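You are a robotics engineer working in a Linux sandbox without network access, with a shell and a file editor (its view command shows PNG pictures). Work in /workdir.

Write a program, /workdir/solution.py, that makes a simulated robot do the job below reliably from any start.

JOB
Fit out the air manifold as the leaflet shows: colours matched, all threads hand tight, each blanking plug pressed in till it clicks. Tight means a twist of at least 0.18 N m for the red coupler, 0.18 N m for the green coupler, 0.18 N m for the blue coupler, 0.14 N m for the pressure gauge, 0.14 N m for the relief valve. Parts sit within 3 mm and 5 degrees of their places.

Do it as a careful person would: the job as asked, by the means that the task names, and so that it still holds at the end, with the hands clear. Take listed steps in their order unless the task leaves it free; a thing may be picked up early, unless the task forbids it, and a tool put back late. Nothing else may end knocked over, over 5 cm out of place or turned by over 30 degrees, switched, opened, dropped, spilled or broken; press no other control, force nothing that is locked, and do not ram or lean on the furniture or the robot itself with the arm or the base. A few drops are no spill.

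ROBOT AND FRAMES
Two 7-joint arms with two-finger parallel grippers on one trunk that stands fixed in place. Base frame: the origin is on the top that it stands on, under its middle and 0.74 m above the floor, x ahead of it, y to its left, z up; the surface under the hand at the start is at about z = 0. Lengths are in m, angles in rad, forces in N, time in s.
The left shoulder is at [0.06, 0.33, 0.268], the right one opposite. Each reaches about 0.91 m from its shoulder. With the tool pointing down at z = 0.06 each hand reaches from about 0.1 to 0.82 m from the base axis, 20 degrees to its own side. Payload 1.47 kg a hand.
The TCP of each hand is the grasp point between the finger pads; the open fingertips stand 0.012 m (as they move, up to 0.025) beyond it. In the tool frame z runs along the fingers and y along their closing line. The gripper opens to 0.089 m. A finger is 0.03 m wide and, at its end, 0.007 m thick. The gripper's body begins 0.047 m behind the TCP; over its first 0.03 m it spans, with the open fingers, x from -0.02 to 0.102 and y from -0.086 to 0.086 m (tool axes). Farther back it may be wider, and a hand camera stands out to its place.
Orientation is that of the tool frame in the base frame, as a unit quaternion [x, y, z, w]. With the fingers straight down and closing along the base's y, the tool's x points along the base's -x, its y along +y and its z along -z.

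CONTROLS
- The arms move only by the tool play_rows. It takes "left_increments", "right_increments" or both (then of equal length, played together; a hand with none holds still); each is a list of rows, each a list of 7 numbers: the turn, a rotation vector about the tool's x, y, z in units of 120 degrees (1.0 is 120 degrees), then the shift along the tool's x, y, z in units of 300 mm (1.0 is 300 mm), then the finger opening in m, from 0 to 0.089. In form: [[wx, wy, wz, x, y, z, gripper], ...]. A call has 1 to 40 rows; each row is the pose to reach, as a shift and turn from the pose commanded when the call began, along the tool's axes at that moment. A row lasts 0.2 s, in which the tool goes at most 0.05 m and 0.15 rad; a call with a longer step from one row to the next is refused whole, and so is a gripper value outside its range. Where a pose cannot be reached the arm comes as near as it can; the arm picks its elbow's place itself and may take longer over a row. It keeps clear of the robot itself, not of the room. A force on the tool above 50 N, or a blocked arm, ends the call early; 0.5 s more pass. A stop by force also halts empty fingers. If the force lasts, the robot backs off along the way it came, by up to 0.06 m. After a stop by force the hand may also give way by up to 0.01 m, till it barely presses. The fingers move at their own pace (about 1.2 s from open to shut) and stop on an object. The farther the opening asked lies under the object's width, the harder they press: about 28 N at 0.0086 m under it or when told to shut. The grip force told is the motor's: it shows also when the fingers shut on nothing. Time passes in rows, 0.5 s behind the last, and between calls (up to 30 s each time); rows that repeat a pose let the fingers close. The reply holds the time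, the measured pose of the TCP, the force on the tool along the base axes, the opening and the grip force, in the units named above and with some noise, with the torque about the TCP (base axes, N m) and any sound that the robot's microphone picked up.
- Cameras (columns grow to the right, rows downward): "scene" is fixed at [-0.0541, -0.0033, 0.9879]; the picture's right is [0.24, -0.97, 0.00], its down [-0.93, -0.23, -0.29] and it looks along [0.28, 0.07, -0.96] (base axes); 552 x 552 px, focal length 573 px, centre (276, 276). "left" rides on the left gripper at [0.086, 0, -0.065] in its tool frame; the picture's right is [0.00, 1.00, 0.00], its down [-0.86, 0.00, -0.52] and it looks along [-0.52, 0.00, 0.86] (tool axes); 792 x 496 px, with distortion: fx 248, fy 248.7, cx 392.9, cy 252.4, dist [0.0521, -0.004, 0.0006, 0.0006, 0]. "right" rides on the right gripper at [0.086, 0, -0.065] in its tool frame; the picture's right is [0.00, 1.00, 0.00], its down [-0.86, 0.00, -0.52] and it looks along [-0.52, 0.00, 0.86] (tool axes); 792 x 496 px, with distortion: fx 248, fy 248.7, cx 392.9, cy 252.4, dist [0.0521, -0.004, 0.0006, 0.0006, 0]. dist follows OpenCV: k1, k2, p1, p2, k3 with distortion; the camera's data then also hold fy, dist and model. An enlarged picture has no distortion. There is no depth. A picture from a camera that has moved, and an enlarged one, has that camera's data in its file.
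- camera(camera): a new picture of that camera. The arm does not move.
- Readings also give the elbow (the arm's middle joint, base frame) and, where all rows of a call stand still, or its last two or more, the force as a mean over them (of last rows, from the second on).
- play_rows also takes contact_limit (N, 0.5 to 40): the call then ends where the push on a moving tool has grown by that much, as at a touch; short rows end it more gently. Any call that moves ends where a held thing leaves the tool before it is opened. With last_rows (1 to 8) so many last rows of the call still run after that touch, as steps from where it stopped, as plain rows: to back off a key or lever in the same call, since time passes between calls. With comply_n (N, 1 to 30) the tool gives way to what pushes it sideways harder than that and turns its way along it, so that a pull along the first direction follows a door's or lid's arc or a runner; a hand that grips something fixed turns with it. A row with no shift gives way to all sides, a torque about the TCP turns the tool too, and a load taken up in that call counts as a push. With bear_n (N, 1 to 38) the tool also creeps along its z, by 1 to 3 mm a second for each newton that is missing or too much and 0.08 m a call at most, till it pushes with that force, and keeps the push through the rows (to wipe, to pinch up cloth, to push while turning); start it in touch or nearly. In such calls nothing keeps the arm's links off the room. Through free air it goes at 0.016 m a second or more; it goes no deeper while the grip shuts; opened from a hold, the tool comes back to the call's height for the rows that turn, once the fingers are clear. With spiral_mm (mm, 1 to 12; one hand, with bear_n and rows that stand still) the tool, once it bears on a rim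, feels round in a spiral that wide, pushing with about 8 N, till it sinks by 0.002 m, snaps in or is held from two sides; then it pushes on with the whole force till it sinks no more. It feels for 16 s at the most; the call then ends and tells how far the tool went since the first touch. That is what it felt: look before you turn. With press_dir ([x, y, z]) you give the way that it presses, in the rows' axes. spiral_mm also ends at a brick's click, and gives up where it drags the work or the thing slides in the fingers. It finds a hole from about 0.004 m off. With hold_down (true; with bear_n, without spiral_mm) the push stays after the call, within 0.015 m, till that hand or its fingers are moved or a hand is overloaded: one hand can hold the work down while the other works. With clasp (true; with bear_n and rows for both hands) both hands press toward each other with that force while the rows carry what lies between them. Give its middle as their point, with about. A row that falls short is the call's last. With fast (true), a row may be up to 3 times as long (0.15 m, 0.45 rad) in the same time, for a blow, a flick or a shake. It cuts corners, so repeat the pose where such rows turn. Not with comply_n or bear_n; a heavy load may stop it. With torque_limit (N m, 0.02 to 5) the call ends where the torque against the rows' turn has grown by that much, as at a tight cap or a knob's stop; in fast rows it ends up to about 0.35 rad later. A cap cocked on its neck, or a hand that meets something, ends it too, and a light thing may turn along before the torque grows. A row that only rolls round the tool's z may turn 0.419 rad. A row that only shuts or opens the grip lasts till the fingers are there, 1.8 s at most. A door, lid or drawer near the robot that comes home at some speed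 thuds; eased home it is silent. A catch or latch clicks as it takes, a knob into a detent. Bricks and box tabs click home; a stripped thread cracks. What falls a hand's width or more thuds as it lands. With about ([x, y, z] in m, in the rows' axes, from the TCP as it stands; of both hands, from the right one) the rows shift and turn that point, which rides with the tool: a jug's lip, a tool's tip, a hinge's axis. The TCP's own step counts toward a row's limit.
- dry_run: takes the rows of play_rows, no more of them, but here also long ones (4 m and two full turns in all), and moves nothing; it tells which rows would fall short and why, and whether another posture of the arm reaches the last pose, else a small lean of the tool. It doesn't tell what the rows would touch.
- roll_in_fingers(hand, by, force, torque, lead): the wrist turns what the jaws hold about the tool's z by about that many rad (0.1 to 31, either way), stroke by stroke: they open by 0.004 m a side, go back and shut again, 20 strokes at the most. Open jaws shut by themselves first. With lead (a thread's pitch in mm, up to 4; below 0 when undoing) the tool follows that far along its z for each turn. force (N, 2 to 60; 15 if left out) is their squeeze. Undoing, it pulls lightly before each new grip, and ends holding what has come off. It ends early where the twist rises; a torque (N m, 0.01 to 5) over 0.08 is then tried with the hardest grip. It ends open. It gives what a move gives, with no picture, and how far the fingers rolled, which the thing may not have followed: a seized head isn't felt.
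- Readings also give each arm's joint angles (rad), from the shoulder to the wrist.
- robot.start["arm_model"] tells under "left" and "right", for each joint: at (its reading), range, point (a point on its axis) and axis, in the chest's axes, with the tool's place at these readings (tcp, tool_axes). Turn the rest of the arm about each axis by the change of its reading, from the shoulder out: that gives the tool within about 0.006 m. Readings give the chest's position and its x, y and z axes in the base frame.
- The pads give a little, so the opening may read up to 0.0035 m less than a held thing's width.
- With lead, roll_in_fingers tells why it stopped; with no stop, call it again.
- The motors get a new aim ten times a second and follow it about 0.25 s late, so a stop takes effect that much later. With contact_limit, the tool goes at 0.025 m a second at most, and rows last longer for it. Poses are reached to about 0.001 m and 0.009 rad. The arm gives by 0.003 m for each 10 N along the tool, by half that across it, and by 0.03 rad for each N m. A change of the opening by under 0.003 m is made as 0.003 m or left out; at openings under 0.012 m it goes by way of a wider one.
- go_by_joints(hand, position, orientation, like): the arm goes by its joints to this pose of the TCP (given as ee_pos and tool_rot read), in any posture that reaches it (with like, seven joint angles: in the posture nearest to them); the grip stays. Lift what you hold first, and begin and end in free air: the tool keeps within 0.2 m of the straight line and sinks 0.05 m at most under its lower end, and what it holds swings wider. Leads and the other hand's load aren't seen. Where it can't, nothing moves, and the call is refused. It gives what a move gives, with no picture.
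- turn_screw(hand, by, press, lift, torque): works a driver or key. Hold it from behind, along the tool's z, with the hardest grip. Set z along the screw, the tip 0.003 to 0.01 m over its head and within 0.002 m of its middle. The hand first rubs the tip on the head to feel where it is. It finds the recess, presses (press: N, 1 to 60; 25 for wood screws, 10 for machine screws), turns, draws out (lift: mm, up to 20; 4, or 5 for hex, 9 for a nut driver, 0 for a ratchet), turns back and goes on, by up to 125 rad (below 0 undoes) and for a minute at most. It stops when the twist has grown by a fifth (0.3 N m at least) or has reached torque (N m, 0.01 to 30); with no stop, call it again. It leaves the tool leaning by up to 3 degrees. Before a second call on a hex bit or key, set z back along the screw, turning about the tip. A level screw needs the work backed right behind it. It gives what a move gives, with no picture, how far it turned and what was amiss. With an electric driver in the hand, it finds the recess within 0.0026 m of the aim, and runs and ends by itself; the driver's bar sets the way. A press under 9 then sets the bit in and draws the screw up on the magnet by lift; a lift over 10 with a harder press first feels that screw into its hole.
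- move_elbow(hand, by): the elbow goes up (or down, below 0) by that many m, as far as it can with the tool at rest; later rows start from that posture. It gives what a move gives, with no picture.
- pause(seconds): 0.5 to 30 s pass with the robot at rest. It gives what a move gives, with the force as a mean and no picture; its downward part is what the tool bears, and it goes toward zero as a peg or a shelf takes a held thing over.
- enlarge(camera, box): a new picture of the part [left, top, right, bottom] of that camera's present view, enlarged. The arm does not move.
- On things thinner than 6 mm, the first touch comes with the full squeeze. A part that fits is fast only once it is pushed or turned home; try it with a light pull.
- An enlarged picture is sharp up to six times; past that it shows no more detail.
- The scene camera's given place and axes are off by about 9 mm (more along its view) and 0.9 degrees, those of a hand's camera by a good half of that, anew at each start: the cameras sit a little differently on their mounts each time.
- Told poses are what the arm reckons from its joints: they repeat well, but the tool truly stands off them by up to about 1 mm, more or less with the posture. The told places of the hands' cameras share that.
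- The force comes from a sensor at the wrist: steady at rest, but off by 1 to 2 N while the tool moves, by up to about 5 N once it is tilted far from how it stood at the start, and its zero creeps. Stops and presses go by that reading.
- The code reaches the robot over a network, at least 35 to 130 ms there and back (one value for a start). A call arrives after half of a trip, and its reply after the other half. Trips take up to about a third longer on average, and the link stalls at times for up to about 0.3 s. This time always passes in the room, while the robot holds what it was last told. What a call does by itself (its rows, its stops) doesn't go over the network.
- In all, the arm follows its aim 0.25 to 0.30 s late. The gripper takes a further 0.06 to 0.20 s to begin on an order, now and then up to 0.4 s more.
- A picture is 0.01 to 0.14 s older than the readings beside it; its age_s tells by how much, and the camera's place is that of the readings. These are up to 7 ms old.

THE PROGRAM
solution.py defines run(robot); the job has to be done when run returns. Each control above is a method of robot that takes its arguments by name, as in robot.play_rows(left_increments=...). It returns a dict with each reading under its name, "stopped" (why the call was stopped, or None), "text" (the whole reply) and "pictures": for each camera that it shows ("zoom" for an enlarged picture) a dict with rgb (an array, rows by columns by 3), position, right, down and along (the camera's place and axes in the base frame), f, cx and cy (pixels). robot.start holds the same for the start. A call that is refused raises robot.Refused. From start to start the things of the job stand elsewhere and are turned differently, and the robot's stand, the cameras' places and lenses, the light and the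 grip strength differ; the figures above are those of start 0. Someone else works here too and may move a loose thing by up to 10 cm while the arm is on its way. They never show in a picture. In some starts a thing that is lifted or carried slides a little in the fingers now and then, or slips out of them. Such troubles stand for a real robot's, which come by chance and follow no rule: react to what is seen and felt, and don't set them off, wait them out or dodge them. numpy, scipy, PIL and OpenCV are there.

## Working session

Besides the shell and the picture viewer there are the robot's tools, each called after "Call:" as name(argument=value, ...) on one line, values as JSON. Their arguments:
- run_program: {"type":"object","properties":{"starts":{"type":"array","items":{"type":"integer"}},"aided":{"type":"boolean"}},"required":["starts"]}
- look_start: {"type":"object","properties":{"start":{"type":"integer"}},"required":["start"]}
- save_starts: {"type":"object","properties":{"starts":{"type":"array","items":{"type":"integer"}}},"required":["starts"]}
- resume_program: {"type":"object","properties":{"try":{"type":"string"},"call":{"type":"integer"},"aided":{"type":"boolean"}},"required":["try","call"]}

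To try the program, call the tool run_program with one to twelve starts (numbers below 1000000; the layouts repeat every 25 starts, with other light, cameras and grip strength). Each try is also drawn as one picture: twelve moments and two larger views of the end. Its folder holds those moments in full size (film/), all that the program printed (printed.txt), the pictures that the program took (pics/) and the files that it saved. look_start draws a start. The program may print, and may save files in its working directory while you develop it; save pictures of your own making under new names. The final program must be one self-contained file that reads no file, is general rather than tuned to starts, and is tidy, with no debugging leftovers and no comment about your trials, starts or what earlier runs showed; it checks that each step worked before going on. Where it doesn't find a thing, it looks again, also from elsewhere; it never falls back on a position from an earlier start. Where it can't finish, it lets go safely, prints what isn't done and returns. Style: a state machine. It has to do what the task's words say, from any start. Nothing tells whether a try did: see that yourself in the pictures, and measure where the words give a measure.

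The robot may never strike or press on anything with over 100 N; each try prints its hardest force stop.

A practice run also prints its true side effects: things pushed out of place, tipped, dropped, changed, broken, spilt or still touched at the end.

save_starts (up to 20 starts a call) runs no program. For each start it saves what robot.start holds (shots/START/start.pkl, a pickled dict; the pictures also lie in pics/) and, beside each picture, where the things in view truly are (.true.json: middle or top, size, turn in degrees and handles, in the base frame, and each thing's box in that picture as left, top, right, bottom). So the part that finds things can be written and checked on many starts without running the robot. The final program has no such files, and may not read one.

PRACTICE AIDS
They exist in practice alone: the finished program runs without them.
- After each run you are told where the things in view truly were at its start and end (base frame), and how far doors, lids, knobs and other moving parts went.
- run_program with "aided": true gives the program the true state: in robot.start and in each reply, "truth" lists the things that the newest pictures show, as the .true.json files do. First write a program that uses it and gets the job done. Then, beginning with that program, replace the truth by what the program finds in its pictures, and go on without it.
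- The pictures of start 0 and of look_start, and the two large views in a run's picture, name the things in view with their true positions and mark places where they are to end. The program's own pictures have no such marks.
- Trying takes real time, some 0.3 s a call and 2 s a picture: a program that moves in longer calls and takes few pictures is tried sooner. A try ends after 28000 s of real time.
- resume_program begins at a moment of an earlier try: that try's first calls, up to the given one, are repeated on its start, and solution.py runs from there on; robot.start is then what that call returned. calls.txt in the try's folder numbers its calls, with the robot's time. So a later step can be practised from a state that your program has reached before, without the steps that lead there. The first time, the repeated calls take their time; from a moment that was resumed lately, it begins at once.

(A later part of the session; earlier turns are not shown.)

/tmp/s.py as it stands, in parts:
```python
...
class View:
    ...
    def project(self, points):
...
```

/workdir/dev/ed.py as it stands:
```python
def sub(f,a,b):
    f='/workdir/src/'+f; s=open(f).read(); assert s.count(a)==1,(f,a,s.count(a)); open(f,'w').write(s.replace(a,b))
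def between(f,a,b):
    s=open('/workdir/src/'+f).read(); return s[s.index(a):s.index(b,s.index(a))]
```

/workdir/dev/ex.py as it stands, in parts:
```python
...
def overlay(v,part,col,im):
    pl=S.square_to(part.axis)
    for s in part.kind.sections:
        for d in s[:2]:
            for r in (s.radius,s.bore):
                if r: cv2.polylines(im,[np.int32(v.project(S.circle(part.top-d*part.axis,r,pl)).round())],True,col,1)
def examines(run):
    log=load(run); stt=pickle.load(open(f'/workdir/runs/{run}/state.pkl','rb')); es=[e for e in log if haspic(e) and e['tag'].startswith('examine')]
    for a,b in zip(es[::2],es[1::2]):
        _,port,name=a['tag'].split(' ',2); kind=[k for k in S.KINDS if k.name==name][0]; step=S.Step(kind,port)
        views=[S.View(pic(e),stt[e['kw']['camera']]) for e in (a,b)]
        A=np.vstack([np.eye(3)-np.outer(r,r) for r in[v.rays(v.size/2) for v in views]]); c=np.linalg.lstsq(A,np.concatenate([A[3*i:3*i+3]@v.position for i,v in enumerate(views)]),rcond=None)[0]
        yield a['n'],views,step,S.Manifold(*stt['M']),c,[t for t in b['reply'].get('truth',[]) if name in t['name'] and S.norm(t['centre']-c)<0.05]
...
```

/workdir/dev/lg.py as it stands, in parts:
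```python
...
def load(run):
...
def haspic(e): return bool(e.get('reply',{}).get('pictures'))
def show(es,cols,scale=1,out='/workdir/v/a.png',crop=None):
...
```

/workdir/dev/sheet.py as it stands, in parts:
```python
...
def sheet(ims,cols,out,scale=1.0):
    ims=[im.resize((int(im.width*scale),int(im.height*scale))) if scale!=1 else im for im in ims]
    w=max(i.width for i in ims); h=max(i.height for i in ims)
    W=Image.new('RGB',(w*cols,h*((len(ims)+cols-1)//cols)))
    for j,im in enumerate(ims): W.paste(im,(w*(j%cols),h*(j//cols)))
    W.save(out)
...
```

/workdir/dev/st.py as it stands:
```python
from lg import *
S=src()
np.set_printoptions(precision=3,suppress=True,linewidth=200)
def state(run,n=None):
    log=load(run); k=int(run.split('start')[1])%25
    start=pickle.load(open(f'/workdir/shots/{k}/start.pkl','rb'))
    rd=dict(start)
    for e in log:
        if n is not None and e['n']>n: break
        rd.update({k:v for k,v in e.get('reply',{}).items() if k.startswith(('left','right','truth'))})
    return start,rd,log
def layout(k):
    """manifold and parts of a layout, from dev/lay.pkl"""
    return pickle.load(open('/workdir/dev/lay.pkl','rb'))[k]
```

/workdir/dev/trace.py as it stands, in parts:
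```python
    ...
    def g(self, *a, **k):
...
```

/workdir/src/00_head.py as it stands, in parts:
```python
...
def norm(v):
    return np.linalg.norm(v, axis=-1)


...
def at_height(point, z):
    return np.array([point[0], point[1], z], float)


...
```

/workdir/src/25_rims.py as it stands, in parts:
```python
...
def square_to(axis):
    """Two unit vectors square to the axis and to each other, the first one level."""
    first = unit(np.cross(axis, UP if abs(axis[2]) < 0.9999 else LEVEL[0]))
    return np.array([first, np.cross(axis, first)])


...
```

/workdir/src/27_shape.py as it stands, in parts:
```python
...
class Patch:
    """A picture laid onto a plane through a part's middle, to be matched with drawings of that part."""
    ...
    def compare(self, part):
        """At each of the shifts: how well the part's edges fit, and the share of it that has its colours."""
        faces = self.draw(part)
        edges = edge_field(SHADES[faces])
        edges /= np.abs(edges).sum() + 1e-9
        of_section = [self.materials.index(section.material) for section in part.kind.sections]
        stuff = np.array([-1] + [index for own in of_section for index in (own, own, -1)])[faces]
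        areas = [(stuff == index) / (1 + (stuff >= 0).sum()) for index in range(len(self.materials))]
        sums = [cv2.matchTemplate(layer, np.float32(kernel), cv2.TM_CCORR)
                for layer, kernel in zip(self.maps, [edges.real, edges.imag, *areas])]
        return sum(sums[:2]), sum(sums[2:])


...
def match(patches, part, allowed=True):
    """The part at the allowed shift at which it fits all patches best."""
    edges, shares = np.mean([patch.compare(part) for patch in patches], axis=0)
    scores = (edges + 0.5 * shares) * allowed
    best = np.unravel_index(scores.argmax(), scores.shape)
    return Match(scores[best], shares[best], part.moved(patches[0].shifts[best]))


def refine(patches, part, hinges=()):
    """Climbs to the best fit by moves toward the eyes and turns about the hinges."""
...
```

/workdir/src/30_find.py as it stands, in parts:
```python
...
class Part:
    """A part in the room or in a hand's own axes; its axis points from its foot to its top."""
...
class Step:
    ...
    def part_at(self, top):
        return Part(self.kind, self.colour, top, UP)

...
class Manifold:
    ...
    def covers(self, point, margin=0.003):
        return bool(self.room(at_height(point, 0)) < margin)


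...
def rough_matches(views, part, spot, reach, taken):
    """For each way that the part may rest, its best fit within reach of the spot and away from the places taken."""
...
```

```bash
cd /workdir/dev; cat > ex2.py <<'E'
from ex import *
cv2.setNumThreads(1)
out=[]
for run in sys.argv[2:]:
  for n,views,step,M,c,T in examines(run):
    kind=step.kind
    if kind is not S.RING: continue
    part=step.part_at(c+kind.length/2*S.UP); hs=[0.003,0.013]+[0.042,0.046]*M.covers(c,0.03)
    rough=sorted([f for h in hs for f in S.rough_matches(views,part,S.at_height(part.middle,h),0.025,[])],key=lambda f:-f.score)[:5]
    fits=[S.refine([S.Patch(v,g.part,0.004,0.0003) for v in views],g.part,S.square_to(g.part.axis)) for g in rough]
    for f in fits:
        true=any(S.norm(t['centre']-f.part.middle)<0.004 and abs(t['tilt']-min(np.degrees(f.part.tilt),180-np.degrees(f.part.tilt)))<15 for t in T)
        out.append((run,n,true,f.score,f.part.top,f.part.axis))
pickle.dump(out,open(sys.argv[1],'wb'))
E
(OMP_NUM_THREADS=1 python3 ex2.py ex_a.pkl 030_start12 030_start3 030_start11 029_start2 &  OMP_NUM_THREADS=1 python3 ex2.py ex_b.pkl 030_start15 029_start6; wait); cat > ex3.py <<'E'
from ex import *
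D=pickle.load(open('ex_a.pkl','rb'))+pickle.load(open('ex_b.pkl','rb')); V={}
for run in set(d[0] for d in D):
    for n,views,*_ in examines(run): V[run,n]=views
def best():
    seen=set()
    for run,n,true,score,top,axis in sorted(D,key=lambda d:(not d[2],-d[3])):
        if (run,n,true) in seen or score<0.74: continue
        seen.add((run,n,true)); yield run,n,true,score,S.Part(S.RING,None,top,axis),V[run,n]
if __name__=='__main__':
  for run,n,true,score,p,views in best():
    ms=[S.match([S.Patch(v,p,0.0009,0.0003)],p) for v in views]
    print(run[2:],n,true,f'{score:.2f} tilt {np.degrees(p.tilt):.0f} edges',[round(float(m.score-m.share/2),2) for m in ms],'share',[round(float(m.share),2) for m in ms])
E
python3 ex3.py
```

```text
0_start12 195 True 1.36 tilt 12 edges [0.87, 0.84] share [1.0, 1.0]
0_start12 178 True 1.34 tilt 18 edges [0.84, 0.86] share [0.98, 1.0]
0_start11 101 True 1.31 tilt 0 edges [0.84, 0.84] share [0.92, 0.95]
9_start6 183 True 1.27 tilt 4 edges [0.81, 0.75] share [0.93, 1.0]
9_start6 198 True 1.26 tilt 5 edges [0.78, 0.77] share [0.94, 1.0]
0_start3 131 True 1.24 tilt 23 edges [0.84, 0.79] share [0.96, 0.8]
9_start6 152 True 1.12 tilt 2 edges [0.54, 0.78] share [0.91, 0.92]
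9_start6 252 True 1.11 tilt 8 edges [0.7, 0.67] share [0.81, 0.9]
9_start6 224 True 1.10 tilt 38 edges [0.72, 0.74] share [0.62, 0.86]
9_start6 165 True 1.09 tilt 1 edges [0.54, 0.69] share [0.97, 0.93]
9_start6 289 True 1.08 tilt 25 edges [0.71, 0.64] share [0.82, 0.81]
9_start6 116 True 1.06 tilt 69 edges [0.71, 0.64] share [0.67, 0.87]
0_start12 301 True 1.05 tilt 4 edges [0.67, 0.66] share [0.76, 0.78]
9_start2 180 True 1.05 tilt 1 edges [0.69, 0.69] share [0.8, 0.65]
0_start12 286 True 1.04 tilt 3 edges [0.68, 0.64] share [0.71, 0.8]
0_start12 316 True 1.04 tilt 6 edges [0.56, 0.66] share [0.83, 0.88]
9_start6 317 True 0.95 tilt 6 edges [0.64, 0.57] share [0.63, 0.77]
0_start11 101 False 1.13 tilt 23 edges [0.68, 0.71] share [0.85, 0.91]
9_start6 252 False 1.07 tilt 24 edges [0.66, 0.64] share [0.79, 0.93]
9_start6 289 False 1.04 tilt 68 edges [0.72, 0.41] share [0.89, 1.0]
9_start6 152 False 1.02 tilt 32 edges [0.46, 0.65] share [0.96, 0.92]
0_start12 316 False 1.01 tilt 17 edges [0.51, 0.64] share [0.87, 0.89]
9_start2 180 False 1.00 tilt 21 edges [0.61, 0.63] share [0.82, 0.7]
0_start15 158 False 0.99 tilt 104 edges [0.52, 0.58] share [0.88, 0.93]
0_start15 187 False 0.99 tilt 76 edges [0.54, 0.59] share [0.88, 0.84]
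0_start15 216 False 0.98 tilt 76 edges [0.54, 0.57] share [0.85, 0.81]
0_start15 230 False 0.97 tilt 78 edges [0.57, 0.4] share [0.98, 1.0]
0_start15 172 False 0.97 tilt 78 edges [0.55, 0.4] share [0.98, 1.0]
0_start15 201 False 0.97 tilt 78 edges [0.56, 0.39] share [1.0, 1.0]
0_start15 143 False 0.92 tilt 81 edges [0.34, 0.51] share [0.99, 0.98]
0_start15 126 False 0.92 tilt 87 edges [0.63, 0.23] share [0.96, 1.0]
0_start12 286 False 0.91 tilt 80 edges [0.4, 0.43] share [1.0, 1.0]
0_start15 113 False 0.91 tilt 83 edges [0.52, 0.33] share [0.93, 0.99]
0_start12 301 False 0.90 tilt 78 edges [0.41, 0.4] share [1.0, 1.0]
0_start12 260 False 0.89 tilt 73 edges [0.42, 0.42] share [0.93, 0.92]
0_start12 245 False 0.88 tilt 80 edges [0.4, 0.37] share [1.0, 0.99]
0_start15 100 False 0.87 tilt 67 edges [0.4, 0.39] share [0.98, 0.98]
9_start6 224 False 0.85 tilt 78 edges [0.35, 0.34] share [1.0, 1.0]
0_start12 272 False 0.85 tilt 86 edges [0.29, 0.42] share [1.0, 1.0]
9_start6 183 False 0.84 tilt 59 edges [0.38, 0.31] share [1.0, 1.0]
9_start6 198 False 0.84 tilt 59 edges [0.38, 0.31] share [1.0, 1.0]
0_start12 217 False 0.83 tilt 90 edges [0.3, 0.35] share [1.0, 1.0]
9_start6 165 False 0.82 tilt 30 edges [0.45, 0.22] share [0.93, 0.98]
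9_start6 116 False 0.81 tilt 81 edges [0.15, 0.49] share [0.98, 0.99]
0_start12 231 False 0.81 tilt 85 edges [0.4, 0.25] share [1.0, 1.0]
9_start6 317 False 0.76 tilt 87 edges [0.06, 0.47] share [1.0, 1.0]
```

```bash
cd /workdir/dev; python3 calls.py 030_start12 '183-214' | cut -c1-210; python3 - <<'E'
from st import *
log=load('030_start12')
for e in log:
    if e['n'] in (180,186,187,188,189,190,191,197,202,203,204,205,206,207,208,209,210,211,212) and 'reply' in e: print(e['n'],[(t['centre'],t['tilt']) for t in e['reply']['truth'] if 'ring' in t['name'] and abs(t['centre'][2]-.048)>.001],end=' ')
show([e for e in log if haspic(e) and e['n'] in (178,180,195,197)],2,0.6)
E
```

```text
183 grasp blue s l go_by_   -> [282.5 396.2 194.9] F [ 0.4  0.1 -0.2] w 36.0 t 288.3 
184 grasp blue s l play_r {'contact_limit': 8} 6r [ 30.9   0.  109.9] -> [282.8 398.7  81.1] F [ 0.3  0.  -0.3] w 35.6 t 293.9 
185 grasp blue s l play_r {'contact_limit': 5} 20r [12.9 -0.  50.4] -> [283.3 399.1  29.6] F [ 0.7 -0.3  2.3] w 36.0 t 298.5 
186 grasp blue s l play_r  1r [0 0 0] -> [283.8 399.8  29.9] F [1.  0.9 2.8] w 23.6 t 299.9 
187 grasp blue s l play_r  6r [ -4.9   0.  -19.4] -> [283.7 400.7  32.7] F [-0.3  0.2  3.1] w 21.2 t 300.8 stops so far: 1, the hardest at 50 N | stopped in row 2 (left hand): the force on the tool passed its l
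188 recover blue r pause {'seconds': 2}  -> [ 345.6 -238.   319.9] F [ 0.3 -0.3 -0.1] w 38.8 t 303.4 stops so far: 1, the hardest at 50 N
189 recover blue l play_r  1r [0 0 0] -> [283.9 400.6  32.7] F [-0.1  0.1  2.9] w 21.2 t 304.2 stops so far: 1, the hardest at 50 N
190 recover blue l play_r  1r [0 0 0] -> [284.5 399.8  32.2] F [ 0.4 -0.2 -0.3] w 36.4 t 305.4 stops so far: 1, the hardest at 50 N
191 recover blue l play_r  11r [ -40.1    0.2 -157.3] -> [284.  400.1 194.7] F [ 0.5  0.2 -0.5] w 36.4 t 308.2 stops so far: 1, the hardest at 50 N
192 examine blue l play_r  1r [0 0 0] -> [284.  400.1 194.4] F [ 0.5  0.2 -0.6] w 88.8 t 310.2 stops so far: 1, the hardest at 50 N
193 examine blue l go_by_   -> [283.3 397.3 194.6] F [ 0.6  0.3 -0.2] w 88.8 t 311.2 stops so far: 1, the hardest at 50 N
194 examine blue l play_r  9r [-0. -0. 20.] -> [283.3 397.7 174.9] F [ 0.8  0.5 -0.4] w 88.8 t 313.6 stops so far: 1, the hardest at 50 N
196 examine blue l play_r  15r [0. 0. 0.] -> [283.4 397.6 174.9] F [ 0.6  0.6 -0.2] w 88.8 t 317.3 stops so far: 1, the hardest at 50 N
198 examine blue l play_r  5r [ -0.   0. -20.] -> [283.3 397.4 195.6] F [ 0.6  0.6 -0.1] w 88.8 t 319.0 stops so far: 1, the hardest at 50 N
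199 grasp blue s l play_r  1r [0 0 0] -> [283.2 397.3 195.4] F [ 0.6  0.8 -0.1] w 36.0 t 336.3 stops so far: 1, the hardest at 50 N
200 grasp blue s l go_by_   -> [295.4 399.8 195.2] F [0.3 0.9 0.2] w 36.0 t 337.8 stops so far: 1, the hardest at 50 N
201 grasp blue s l play_r {'contact_limit': 8} 6r [  0.    0.  116.7] -> [294.7 399.4  78.4] F [ 0.4  0.6 -0.3] w 36.0 t 343.5 stops so far: 1, the hardest at 50 N
202 grasp blue s l play_r {'contact_limit': 5} 20r [-0.  0. 52.] -> [295.7 399.6  29.5] F [0.4 0.5 0.8] w 36.0 t 347.9 stops so far: 1, the hardest at 50 N | stopped in row 19 (left hand): CONTACT
203 grasp blue s l play_r  3r [ 0. -0. -1.] -> [295.6 399.7  30.6] F [0.2 0.9 0.2] w 36.0 t 349.2 stops so far: 1, the hardest at 50 N
204 grasp blue s l play_r  1r [0 0 0] -> [295.6 399.7  30.5] F [0.1 0.8 0.2] w 22.8 t 350.8 stops so far: 1, the hardest at 50 N
205 grasp blue s l play_r  7r [  0.  -0. -20.] -> [295.4 399.9  50.3] F [ 0.3  0.3 -0.2] w 22.8 t 352.8 stops so far: 1, the hardest at 50 N
206 grasp blue s l play_r  10r [   0.2   -0.2 -144.5] -> [295.1 399.6 195.1] F [ 0.3  0.5 -0.2] w 22.8 t 355.4 stops so far: 1, the hardest at 50 N
207 carry blue s l go_by_   -> [350.3 199.2 216.7] F [ 0.6  0.6 -0.2] w 22.8 t 357.6 stops so far: 1, the hardest at 50 N
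208 carry blue s l go_by_   -> [194.9 -41.6 195.7] F [ 0.5  0.4 -0.2] w 22.8 t 359.7 stops so far: 1, the hardest at 50 N
209 carry blue s l play_r  5r [-17.5   0.   82.3] -> [190.5 -42.3 111. ] F [0.8 0.4 0.1] w 16.4 t 361.5 stops so far: 1, the hardest at 50 N | stopped in row 5 (left hand): the held thing left the tool
210 recover blue r pause {'seconds': 2}  -> [ 345.5 -238.2  319.9] F [ 0.3 -0.6  0. ] w 38.8 t 364.1 stops so far: 1, the hardest at 50 N
211 recover blue l play_r  1r [0 0 0] -> [189.5 -42.6 110.8] F [0.7 0.6 0.1] w 21.2 t 365.7 stops so far: 1, the hardest at 50 N
212 recover blue l play_r  1r [0 0 0] -> [189.5 -42.7 110.7] F [0.7 0.6 0.1] w 36.4 t 366.7 stops so far: 1, the hardest at 50 N
213 recover blue l play_r  7r [ 13.6   0.1 -82.9] -> [189.4 -43.  195.1] F [ 0.2  0.6 -0.2] w 36.4 t 368.7 stops so far: 1, the hardest at 50 N
214 examine blue l play_r  1r [0 0 0] -> [189.4 -42.9 194.9] F [ 0.2  0.6 -0.2] w 88.8 t 370.6 stops so far: 1, the hardest at 50 N
180 [([0.283, 0.397, 0.006], 21)] 186 [([0.283, 0.399, 0.006], 19)] 187 [([0.29, 0.399, 0.005], 16)] 188 [([0.29, 0.399, 0.005], 16)] 189 [([0.29, 0.399, 0.005], 16)] 190 [([0.296, 0.4, 0.005], 14)] 191 [([0.296, 0.4, 0.005], 14)] 197 [([0.296, 0.4, 0.005], 14)] 202 [([0.296, 0.4, 0.005], 13)] 203 [([0.296, 0.4, 0.005], 14)] 204 [([0.296, 0.4, 0.005], 14)] 205 [([0.295, 0.401, 0.025], 14)] 206 [([0.295, 0.4, 0.169], 14)] 207 [([0.353, 0.203, 0.191], 6)] 208 [([0.2, -0.041, 0.17], 5)] 209 [([0.254, 0.005, 0.029], 91)] 210 [([0.381, 0.393, 0.012], 90)] 211 [([0.367, 0.433, 0.012], 90)] 212 [([0.367, 0.433, 0.012], 90)] 
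```

View /workdir/v/a.png

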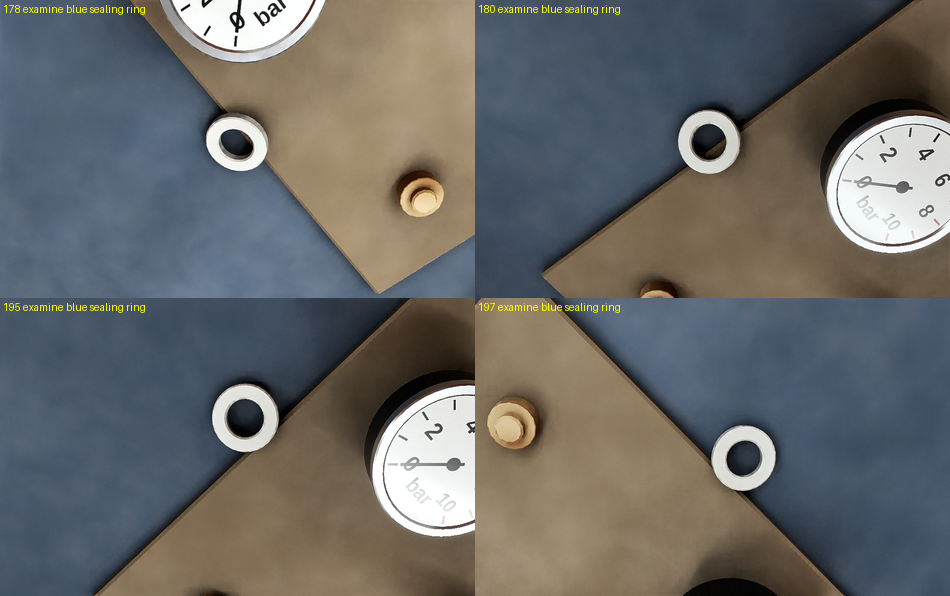

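```bash
cd /workdir/dev; python3 - <<'E'
from ex3 import *
ims=[]
for run,n,true,score,p,views in best():
    if not true and (run[-2:],n) in(('15',158),('15',230),('15',100),('12',286)):
        for v in views:
            im=v.rgb.copy(); overlay(v,p,(255,0,0),im); c=v.project(p.middle).astype(int); ims.append(Image.fromarray(im).crop((c[0]-110,c[1]-110,c[0]+110,c[1]+110)))
sheet(ims,4,'/workdir/v/a.png')
E
```

```text
(no output)
```

View /workdir/v/a.png

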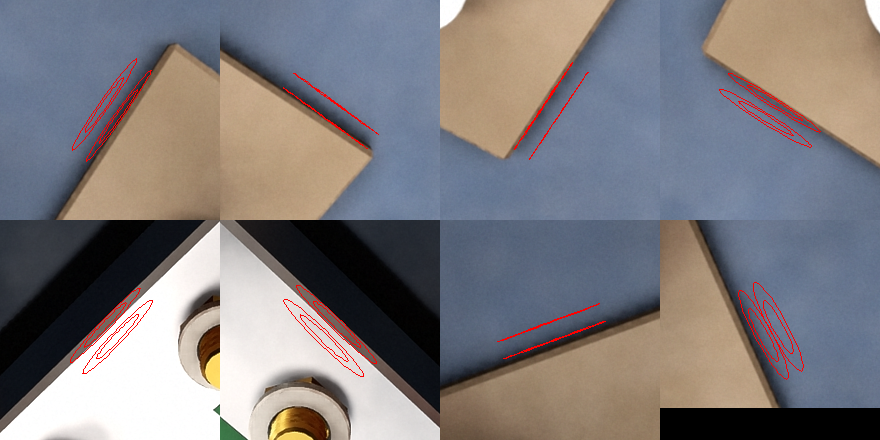

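```bash
cd /workdir/dev; python3 - <<'E'
from ed import *
sub('27_shape.py','''        edges /= np.abs(edges).sum() + 1e-9
''','''        main_way = edges.sum() / (np.abs(edges).sum() + 1e-9)
        edges *= 1 - (np.exp(-1j * np.angle(edges)) * main_way).real
        edges /= np.abs(edges).sum() + 1e-9
''')
sub('27_shape.py','''        """At each of the shifts: how well the part's edges fit, and the share of it that has its colours."""
''','''        """At each of the shifts: how well the part's edges fit, and the share of it that has its colours.

        Edges across the drawing's main way count for more, so that a thin shape does not fit any straight line.
        """
''')
E
(OMP_NUM_THREADS=1 python3 ex2.py ex_a.pkl 030_start12 030_start3 030_start11 029_start2 &  OMP_NUM_THREADS=1 python3 ex2.py ex_b.pkl 030_start15 029_start6; wait); python3 ex3.py | awk '{print $1,$2,$3,$4,$6,$8,$9}' | paste - - | column -t
```

```text
bash: column: command not found
```

```bash
cd /workdir/dev; python3 ex3.py | awk '{print $1,$2,$3,$4,$6,$8,$9}' | paste - - 
```

```text
0_start12 195 True 1.36 12 [0.87, 0.84]	0_start12 178 True 1.34 20 [0.84, 0.85]
0_start11 101 True 1.31 0 [0.84, 0.84]	9_start6 183 True 1.26 4 [0.81, 0.75]
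9_start6 198 True 1.26 5 [0.77, 0.77]	0_start3 131 True 1.23 23 [0.84, 0.79]
9_start6 152 True 1.12 2 [0.54, 0.77]	9_start6 252 True 1.11 7 [0.71, 0.66]
9_start6 224 True 1.11 38 [0.72, 0.75]	9_start6 165 True 1.09 1 [0.54, 0.69]
9_start6 289 True 1.08 25 [0.71, 0.65]	9_start6 116 True 1.05 69 [0.7, 0.64]
0_start12 301 True 1.05 4 [0.67, 0.65]	9_start2 180 True 1.05 1 [0.69, 0.69]
0_start12 286 True 1.04 3 [0.68, 0.64]	0_start12 316 True 1.04 6 [0.56, 0.66]
9_start6 317 True 0.95 6 [0.64, 0.57]	0_start11 101 False 1.16 17 [0.71, 0.73]
9_start6 252 False 1.07 24 [0.66, 0.63]	9_start6 152 False 1.02 31 [0.46, 0.64]
0_start12 316 False 1.00 17 [0.5, 0.64]	9_start2 180 False 1.00 21 [0.61, 0.63]
0_start12 301 False 0.98 19 [0.61, 0.6]	0_start12 286 False 0.97 24 [0.57, 0.59]
9_start6 183 False 0.85 69 [0.46, 0.29]	9_start6 198 False 0.85 69 [0.46, 0.28]
9_start6 165 False 0.83 32 [0.47, 0.21]	9_start6 289 False 0.80 69 [0.46, 0.33]
9_start6 116 False 0.74 75 [0.14, 0.48]	
```

```bash
cd /workdir; ls -la . src dev | head -120; wc -l src/*.py
```

```text
.:
total 136
drwxr-xr-x 11 agent agent  4096 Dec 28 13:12 .
drwxr-xr-x 22 root  root   4096 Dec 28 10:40 ..
drwxr-xr-x  2 agent agent  4096 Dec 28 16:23 __pycache__
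drwxr-xr-x  2 agent agent  4096 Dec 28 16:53 dev
drwxr-xr-x  2 agent agent  4096 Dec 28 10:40 pics
drwxr-xr-x 67 agent agent  4096 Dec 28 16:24 runs
drwxr-xr-x 27 agent agent  4096 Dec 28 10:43 shots
-rw-r--r--  1 agent agent 92042 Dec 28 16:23 solution.py
drwxr-xr-x  2 agent agent  4096 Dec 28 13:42 src
drwxr-xr-x  2 agent agent  4096 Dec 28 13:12 src_old1
drwxr-xr-x  3 agent agent  4096 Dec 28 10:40 start0
drwxr-xr-x  2 agent agent  4096 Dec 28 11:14 v

dev:
total 173888
drwxr-xr-x  2 agent agent      4096 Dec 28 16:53 .
drwxr-xr-x 11 agent agent      4096 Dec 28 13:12 ..
-rw-r--r--  1 agent agent      4171 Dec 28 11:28 base.py
-rw-r--r--  1 agent agent      1293 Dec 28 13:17 bias.py
-rw-r--r--  1 agent agent      1641 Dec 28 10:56 body.py
-rw-r--r--  1 agent agent      1608 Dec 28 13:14 cal.py
-rw-r--r--  1 agent agent      1466 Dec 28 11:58 calls.py
-rw-r--r--  1 agent agent      1389 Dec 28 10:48 cam.py
-rw-r--r--  1 agent agent      1272 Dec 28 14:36 ck.py
-rw-r--r--  1 agent agent      2519 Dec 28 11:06 d1.py
-rw-r--r--  1 agent agent      1467 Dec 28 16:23 drop.py
-rw-r--r--  1 agent agent      1248 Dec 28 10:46 e1.py
-rw-r--r--  1 agent agent      1735 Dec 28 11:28 e10.py
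-rw-r--r--  1 agent agent       889 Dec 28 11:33 e11.py
-rw-r--r--  1 agent agent       882 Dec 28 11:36 e12.py
-rw-r--r--  1 agent agent      2146 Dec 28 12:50 e13.py
-rw-r--r--  1 agent agent      1638 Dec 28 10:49 e2.py
-rw-r--r--  1 agent agent      1501 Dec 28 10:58 e3.py
-rw-r--r--  1 agent agent      1684 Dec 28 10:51 e4.py
-rw-r--r--  1 agent agent      2186 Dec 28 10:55 e5.py
-rw-r--r--  1 agent agent       741 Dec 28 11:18 e6.py
-rw-r--r--  1 agent agent      1483 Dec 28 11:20 e7.py
-rw-r--r--  1 agent agent       747 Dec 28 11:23 e8.py
-rw-r--r--  1 agent agent      1937 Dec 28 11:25 e9.py
-rw-r--r--  1 agent agent       233 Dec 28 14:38 ed.py
-rw-r--r--  1 agent agent      2488 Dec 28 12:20 ev.py
-rw-r--r--  1 agent agent      1998 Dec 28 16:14 ex.py
-rw-r--r--  1 agent agent       781 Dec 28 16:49 ex2.py
-rw-r--r--  1 agent agent       736 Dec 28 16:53 ex3.py
-rw-r--r--  1 agent agent      9444 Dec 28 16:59 ex_a.pkl
-rw-r--r--  1 agent agent     12777 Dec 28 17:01 ex_b.pkl
-rw-r--r--  1 agent agent      1520 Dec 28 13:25 ff.py
-rw-r--r--  1 agent agent       442 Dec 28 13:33 ff2.py
-rw-r--r--  1 agent agent      1182 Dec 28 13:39 ff3.py
-rw-r--r--  1 agent agent      1640 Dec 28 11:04 fitbody.py
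-rw-r--r--  1 agent agent      1912 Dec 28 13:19 fitdims.py
-rw-r--r--  1 agent agent      1394 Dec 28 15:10 gs.py
-rw-r--r--  1 agent agent      2116 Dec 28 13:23 ih.py
-rw-r--r--  1 agent agent      1221 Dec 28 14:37 ih2.py
-rw-r--r--  1 agent agent 177725658 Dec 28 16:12 ih3.pkl
-rw-r--r--  1 agent agent      1802 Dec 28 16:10 ih3.py
-rw-r--r--  1 agent agent      1430 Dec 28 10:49 kin.py
-rw-r--r--  1 agent agent     24462 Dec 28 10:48 lay.pkl
-rw-r--r--  1 agent agent      1925 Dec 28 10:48 layouts.py
-rw-r--r--  1 agent agent      1397 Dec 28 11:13 lg.py
-rw-r--r--  1 agent agent      1722 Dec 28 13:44 m1.py
-rw-r--r--  1 agent agent       802 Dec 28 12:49 m2.py
-rw-r--r--  1 agent agent       149 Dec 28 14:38 man.json
-rwxr-xr-x  1 agent agent       238 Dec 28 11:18 mk.sh
-rw-r--r--  1 agent agent      2120 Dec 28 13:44 mock.py
-rw-r--r--  1 agent agent      6230 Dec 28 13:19 mounts.pkl
-rw-r--r--  1 agent agent      1311 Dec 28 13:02 prof.py
-rw-r--r--  1 agent agent       935 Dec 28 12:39 rf.py
-rw-r--r--  1 agent agent       579 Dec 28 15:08 rl.py
-rw-r--r--  1 agent agent      6609 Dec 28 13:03 shape.py
-rw-r--r--  1 agent agent       740 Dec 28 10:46 sheet.py
-rw-r--r--  1 agent agent       603 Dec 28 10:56 showbody.py
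-rw-r--r--  1 agent agent       571 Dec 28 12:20 st.py
-rw-r--r--  1 agent agent       698 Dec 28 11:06 t1.py
-rw-r--r--  1 agent agent      2356 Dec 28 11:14 t2.py
-rw-r--r--  1 agent agent      1138 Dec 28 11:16 t3.py
-rw-r--r--  1 agent agent       378 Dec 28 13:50 t4.py
-rw-r--r--  1 agent agent       289 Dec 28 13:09 t5.py
-rw-r--r--  1 agent agent       805 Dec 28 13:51 t6.py
-rw-r--r--  1 agent agent       669 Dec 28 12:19 tr.py
-rw-r--r--  1 agent agent      1649 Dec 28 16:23 trace.py
-rw-r--r--  1 agent agent      1241 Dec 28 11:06 wrap.py
-rw-r--r--  1 agent agent      2135 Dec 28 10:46 xlib.py

src:
total 116
drwxr-xr-x  2 agent agent  4096 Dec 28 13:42 .
drwxr-xr-x 11 agent agent  4096 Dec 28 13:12 ..
-rw-r--r--  1 agent agent  1278 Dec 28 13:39 00_head.py
-rw-r--r--  1 agent agent  5837 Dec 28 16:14 10_kin.py
-rw-r--r--  1 agent agent  2475 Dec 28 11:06 20_view.py
-rw-r--r--  1 agent agent  4886 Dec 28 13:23 25_rims.py
-rw-r--r--  1 agent agent  4534 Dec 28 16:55 27_shape.py
-rw-r--r--  1 agent agent 16062 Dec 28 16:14 30_find.py
-rw-r--r--  1 agent agent 11565 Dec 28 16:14 40_plan.py
-rw-r--r--  1 agent agent  6285 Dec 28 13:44 45_transfer.py
-rw-r--r--  1 agent agent  7961 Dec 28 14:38 50_arm.py
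-rw-r--r--  1 agent agent  1008 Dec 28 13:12 55_calib.py
-rw-r--r--  1 agent agent 26048 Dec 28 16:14 60_job.py
   48 src/00_head.py
   97 src/10_kin.py
   50 src/20_view.py
   97 src/25_rims.py
   89 src/27_shape.py
  366 src/30_find.py
  219 src/40_plan.py
  130 src/45_transfer.py
  171 src/50_arm.py
   23 src/55_calib.py
  532 src/60_job.py
 1822 total
```

```bash
cd /workdir; cat src/00_head.py src/10_kin.py src/20_view.py
```

```text
"""Fits out the air manifold in the leaflet's order: rings, couplers, gauge, relief valve, plugs."""
from dataclasses import dataclass, field, replace
from enum import Enum, auto
from itertools import compress, product
from typing import NamedTuple

import cv2
import numpy as np
from scipy.ndimage import gaussian_filter1d
from scipy.optimize import least_squares
from scipy.spatial.transform import Rotation

UP = np.array([0.0, 0.0, 1.0])
SIDES = ("left", "right")
ALL_YAWS = np.arange(-np.pi, np.pi, np.pi / 15)


class Setback(Exception):
    """A step did not work; the state machine looks again and decides how to go on."""


def norm(v):
    return np.linalg.norm(v, axis=-1)


def unit(v):
    return np.asarray(v, float) / norm(v)[..., None]


def heading(angle):
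    return np.stack([np.cos(angle), np.sin(angle), 0 * angle], -1)


def azimuth(v):
    return np.arctan2(v[..., 1], v[..., 0])


def wrap(angle):
    return (angle + np.pi) % (2 * np.pi) - np.pi


def at_height(point, z):
    return np.array([point[0], point[1], z], float)


def tool_down(yaw, lean=0.0):
    """Tool axes with the fingers down and the camera toward yaw; a positive lean raises the camera."""
    return Rotation.from_euler("ZY", [yaw, -lean]).as_matrix() @ np.diag([1.0, -1.0, -1.0])


# ---------------------------------------------------------------- the robot's shape

FOLDED = np.array([0, 0, 0, np.pi, 0, 0, 0.0])
# Balls that cover the right arm when folded: link, x, y, z from its foot, radius.
ARM_BALLS = np.array([
    [0, 0, 0, -.01, .063], [0, 0, 0, .04, .047], [0, 0, 0, .065, .047], [0, 0, 0, .09, .047],
    [0, 0, 0, .115, .047], [0, 0, 0, .14, .047], [1, 0, 0, .165, .043], [1, 0, 0, .19, .043],
    [1, 0, 0, .215, .041], [1, 0, 0, .24, .041], [1, 0, 0, .267, .058], [1, 0, .04, .267, .047],
    [2, 0, .08, .267, .05], [2, 0, .08, .32, .05], [2, 0, .04, .37, .05], [2, 0, 0, .37, .052],
    [2, 0, 0, .42, .048], [3, 0, 0, .47, .047], [3, .02, 0, .52, .047], [3, .052, 0, .56, .055],
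    [4, .052, -.07, .56, .052], [4, .09, -.07, .51, .043], [4, .13, -.04, .47, .045],
    [4, .13, 0, .47, .048], [4, .13, 0, .41, .04], [5, .13, 0, .36, .04], [5, .13, -.035, .315, .03],
    [5, .13, -.065, .27, .03], [5, .13, -.05, .218, .045], [6, .13, .02, .218, .045],
    [6, .206, 0, .218, .039], [6, .206, 0, .185, .033], [6, .206, 0, .16, .033]])
# Balls that cover the right hand: x, y, z in the tool frame, radius, share of the opening added to y.
HAND_BALLS = np.array([
    [0, 0, -.16, .037, 0], [-.035, -.008, -.144, .012, 0], [-.032, .008, -.086, .025, 0],
    [0, .012, -.125, .03, 0], [0, -.012, -.125, .03, 0], [0, .02, -.09, .029, 0],
    [0, -.02, -.09, .029, 0], [0, .02, -.068, .026, 0], [0, -.02, -.068, .026, 0],
    [.055, 0, -.095, .012, 0], [.086, 0, -.067, .021, 0], [0, .022, -.05, .022, .5],
    [0, -.022, -.05, .022, -.5], [0, .008, -.015, .015, .5], [0, -.008, -.015, .015, -.5],
    [0, .002, .009, .01, .5], [0, -.002, .009, .01, -.5]])
FINGER_BALLS = 4
WIDE_OPEN, FINGERTIP, FINGER_HALF_WIDTH = 0.089, 0.0247, 0.015
SHOULDER_SWEEP = np.array([0, 0, 0.28, 0.128])
# Balls that cover the camera mast between the arms: x, y, z, radius.
MAST_BALLS = np.array(
    [[0, 0, .02, .05], [0, 0, .06, .04]]
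    + [[x, y, .102, .014] for x in (.058, .035, .01, -.02, -.05, -.08) for y in (-.015, .015)]
    + [[-.18 * h, 0, .115 + h, .022] for h in np.arange(0, .7, .035)])


def ball_gaps(centres, radii, others, other_radii):
    """For each posture, the least gap between its balls and the other balls."""
    others = np.broadcast_to(others, centres.shape[:1] + others.shape[-2:])
    squares = ((centres ** 2).sum(-1)[:, :, None] + (others ** 2).sum(-1)[:, None]
               - 2 * centres @ others.transpose(0, 2, 1))
    return (np.sqrt(np.maximum(squares, 0)) - radii[:, None] - other_radii).min((1, 2))


class Chain:
    """Kinematics of one arm; every method takes a batch of joint vectors."""

    def __init__(self, start, side):
        model, chest = start["arm_model"][side], np.array(start["chest position"])
        self.zero, self.limits = np.array(model["at"]), np.array(model["range"])
        self.points, self.axes = np.array(model["point"]) + chest, unit(model["axis"])
        self.tcp = np.array(model["tcp"]) + chest
        self.tool = Rotation.from_matrix(np.array(model["tool_axes"]).T).as_matrix()
        self.foot = at_height(self.points[0], 0)
        self.mirror = np.array([1, -1 if side == "left" else 1, 1])
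        links = ARM_BALLS[:, 0].astype(int)
        turns, shifts = self.frames(FOLDED)
        centres = ARM_BALLS[:, 1:4] * self.mirror + self.foot
        self.ball_places = np.einsum("kji,kj->ki", turns[0, links], centres - shifts[0, links])
        self.links = np.r_[links, np.full(len(HAND_BALLS), 7)]
        self.radii = np.r_[ARM_BALLS[:, 4], HAND_BALLS[:, 3]]

    def frames(self, joints):
        joints = np.atleast_2d(joints)
        turns, shifts = [np.tile(np.eye(3), (len(joints), 1, 1))], [np.zeros((len(joints), 3))]
        for axis, point, angle in zip(self.axes, self.points, (joints - self.zero).T):
            turn = Rotation.from_rotvec(np.outer(angle, axis)).as_matrix()
            shifts.append(shifts[-1] + np.einsum("nij,nj->ni", turns[-1], point - turn @ point))
            turns.append(turns[-1] @ turn)
        return np.stack(turns, 1), np.stack(shifts, 1)

    def pose(self, joints):
        turns, shifts = self.frames(joints)
        return turns[:, 7] @ self.tcp + shifts[:, 7], turns[:, 7] @ self.tool

    def balls(self, joints, opening):
        turns, shifts = self.frames(joints)
        links = self.links[:len(ARM_BALLS)]
        arm = np.einsum("nkij,kj->nki", turns[:, links], self.ball_places) + shifts[:, links]
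        hand = (HAND_BALLS[:, :3] + np.outer(HAND_BALLS[:, 4], [0, opening, 0])) * self.mirror
        hand = hand @ self.tool.T + self.tcp
        return np.concatenate([arm, np.einsum("nij,kj->nki", turns[:, 7], hand) + shifts[:, 7:]], 1)

    def solve(self, position, axes, joints, rounds=30):
        """Moves the joints by least change to the tool pose; returns them and which got there."""
        joints = np.array(np.atleast_2d(joints), float)
        for _ in range(rounds):
            turns, shifts = self.frames(joints)
            tcp = turns[:, 7] @ self.tcp + shifts[:, 7]
            twist = Rotation.from_matrix(axes @ (turns[:, 7] @ self.tool).transpose(0, 2, 1))
            error = np.concatenate([position - tcp, 0.3 * twist.as_rotvec()], 1)
            spin = np.einsum("nkij,kj->nki", turns[:, :7], self.axes)
            pivot = np.einsum("nkij,kj->nki", turns[:, :7], self.points) + shifts[:, :7]
            jac = np.concatenate([np.cross(spin, tcp[:, None] - pivot), 0.3 * spin], 2)
            gram = jac.transpose(0, 2, 1) @ jac + 1e-4 * np.eye(6)
            step = (jac @ np.linalg.solve(gram, error[..., None]))[..., 0]
            joints += step * np.minimum(1, 0.4 / (np.abs(step).max(1, keepdims=True) + 1e-9))
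            joints[:, :6] = np.clip(joints[:, :6], *(self.limits[:6] + [0.02, -0.02]).T)
        return joints, norm(error) < 5e-4


# ---------------------------------------------------------------- pictures

class View:
    """One picture with its camera; mount is the camera's shift and turn from its told place."""

    def __init__(self, picture, mount=np.zeros(6)):
        self.rgb = np.asarray(picture["rgb"])
        axes = np.column_stack([picture["right"], picture["down"], picture["along"]])
        self.told = np.array(picture["position"], float), Rotation.from_matrix(axes).as_matrix()
        self.focus = np.array([picture["f"], picture.get("fy", picture["f"])])
        self.centre = np.array([picture["cx"], picture["cy"]]) - 0.5
        self.dist = np.array(picture.get("dist", np.zeros(5)), float)
        self.size = np.array(self.rgb.shape[1::-1])
        self.set_mount(mount)

    def set_mount(self, mount):
        position, axes = self.told
        self.position = position + axes @ mount[:3]
        self.axes = axes @ Rotation.from_rotvec(mount[3:]).as_matrix()

    def project(self, points):
        local = (np.asarray(points, float) - self.position) @ self.axes
        depth = np.maximum(local[..., 2], 0.35 * norm(local))
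        x, y = local[..., 0] / depth, local[..., 1] / depth
        k1, k2, p1, p2, k3 = self.dist
        r2 = x * x + y * y
        gain = 1 + r2 * (k1 + r2 * (k2 + r2 * k3))
        bent = np.stack([x * gain + 2 * p1 * x * y + p2 * (r2 + 2 * x * x),
                         y * gain + p1 * (r2 + 2 * y * y) + 2 * p2 * x * y], -1)
        return np.where(local[..., 2:] >= depth[..., None], bent * self.focus + self.centre, -1e3)

    def sees(self, points, margin=0):
        pixels = self.project(points)
        return np.all((pixels >= margin) & (pixels <= self.size - 1 - margin), axis=-1)

    def rays(self, pixels):
        flat = (np.asarray(pixels, float).reshape(-1, 1, 2) - self.centre) / self.focus
        flat = cv2.undistortPoints(flat, np.eye(3), self.dist).reshape(np.shape(pixels))
        return unit(np.concatenate([flat, np.ones(flat.shape[:-1] + (1,))], -1) @ self.axes.T)

    def on_plane(self, pixels, z):
        rays = self.rays(pixels)
        return self.position + rays * (z - self.position[2]) / np.minimum(rays[..., 2:], -1e-3)

    def sample(self, points, image=None):
        """Colours at points of the room, given as a two-dimensional array of points."""
        pixels = self.project(points).astype(np.float32)
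        return cv2.remap(self.rgb if image is None else image, pixels, None, cv2.INTER_LINEAR)
```

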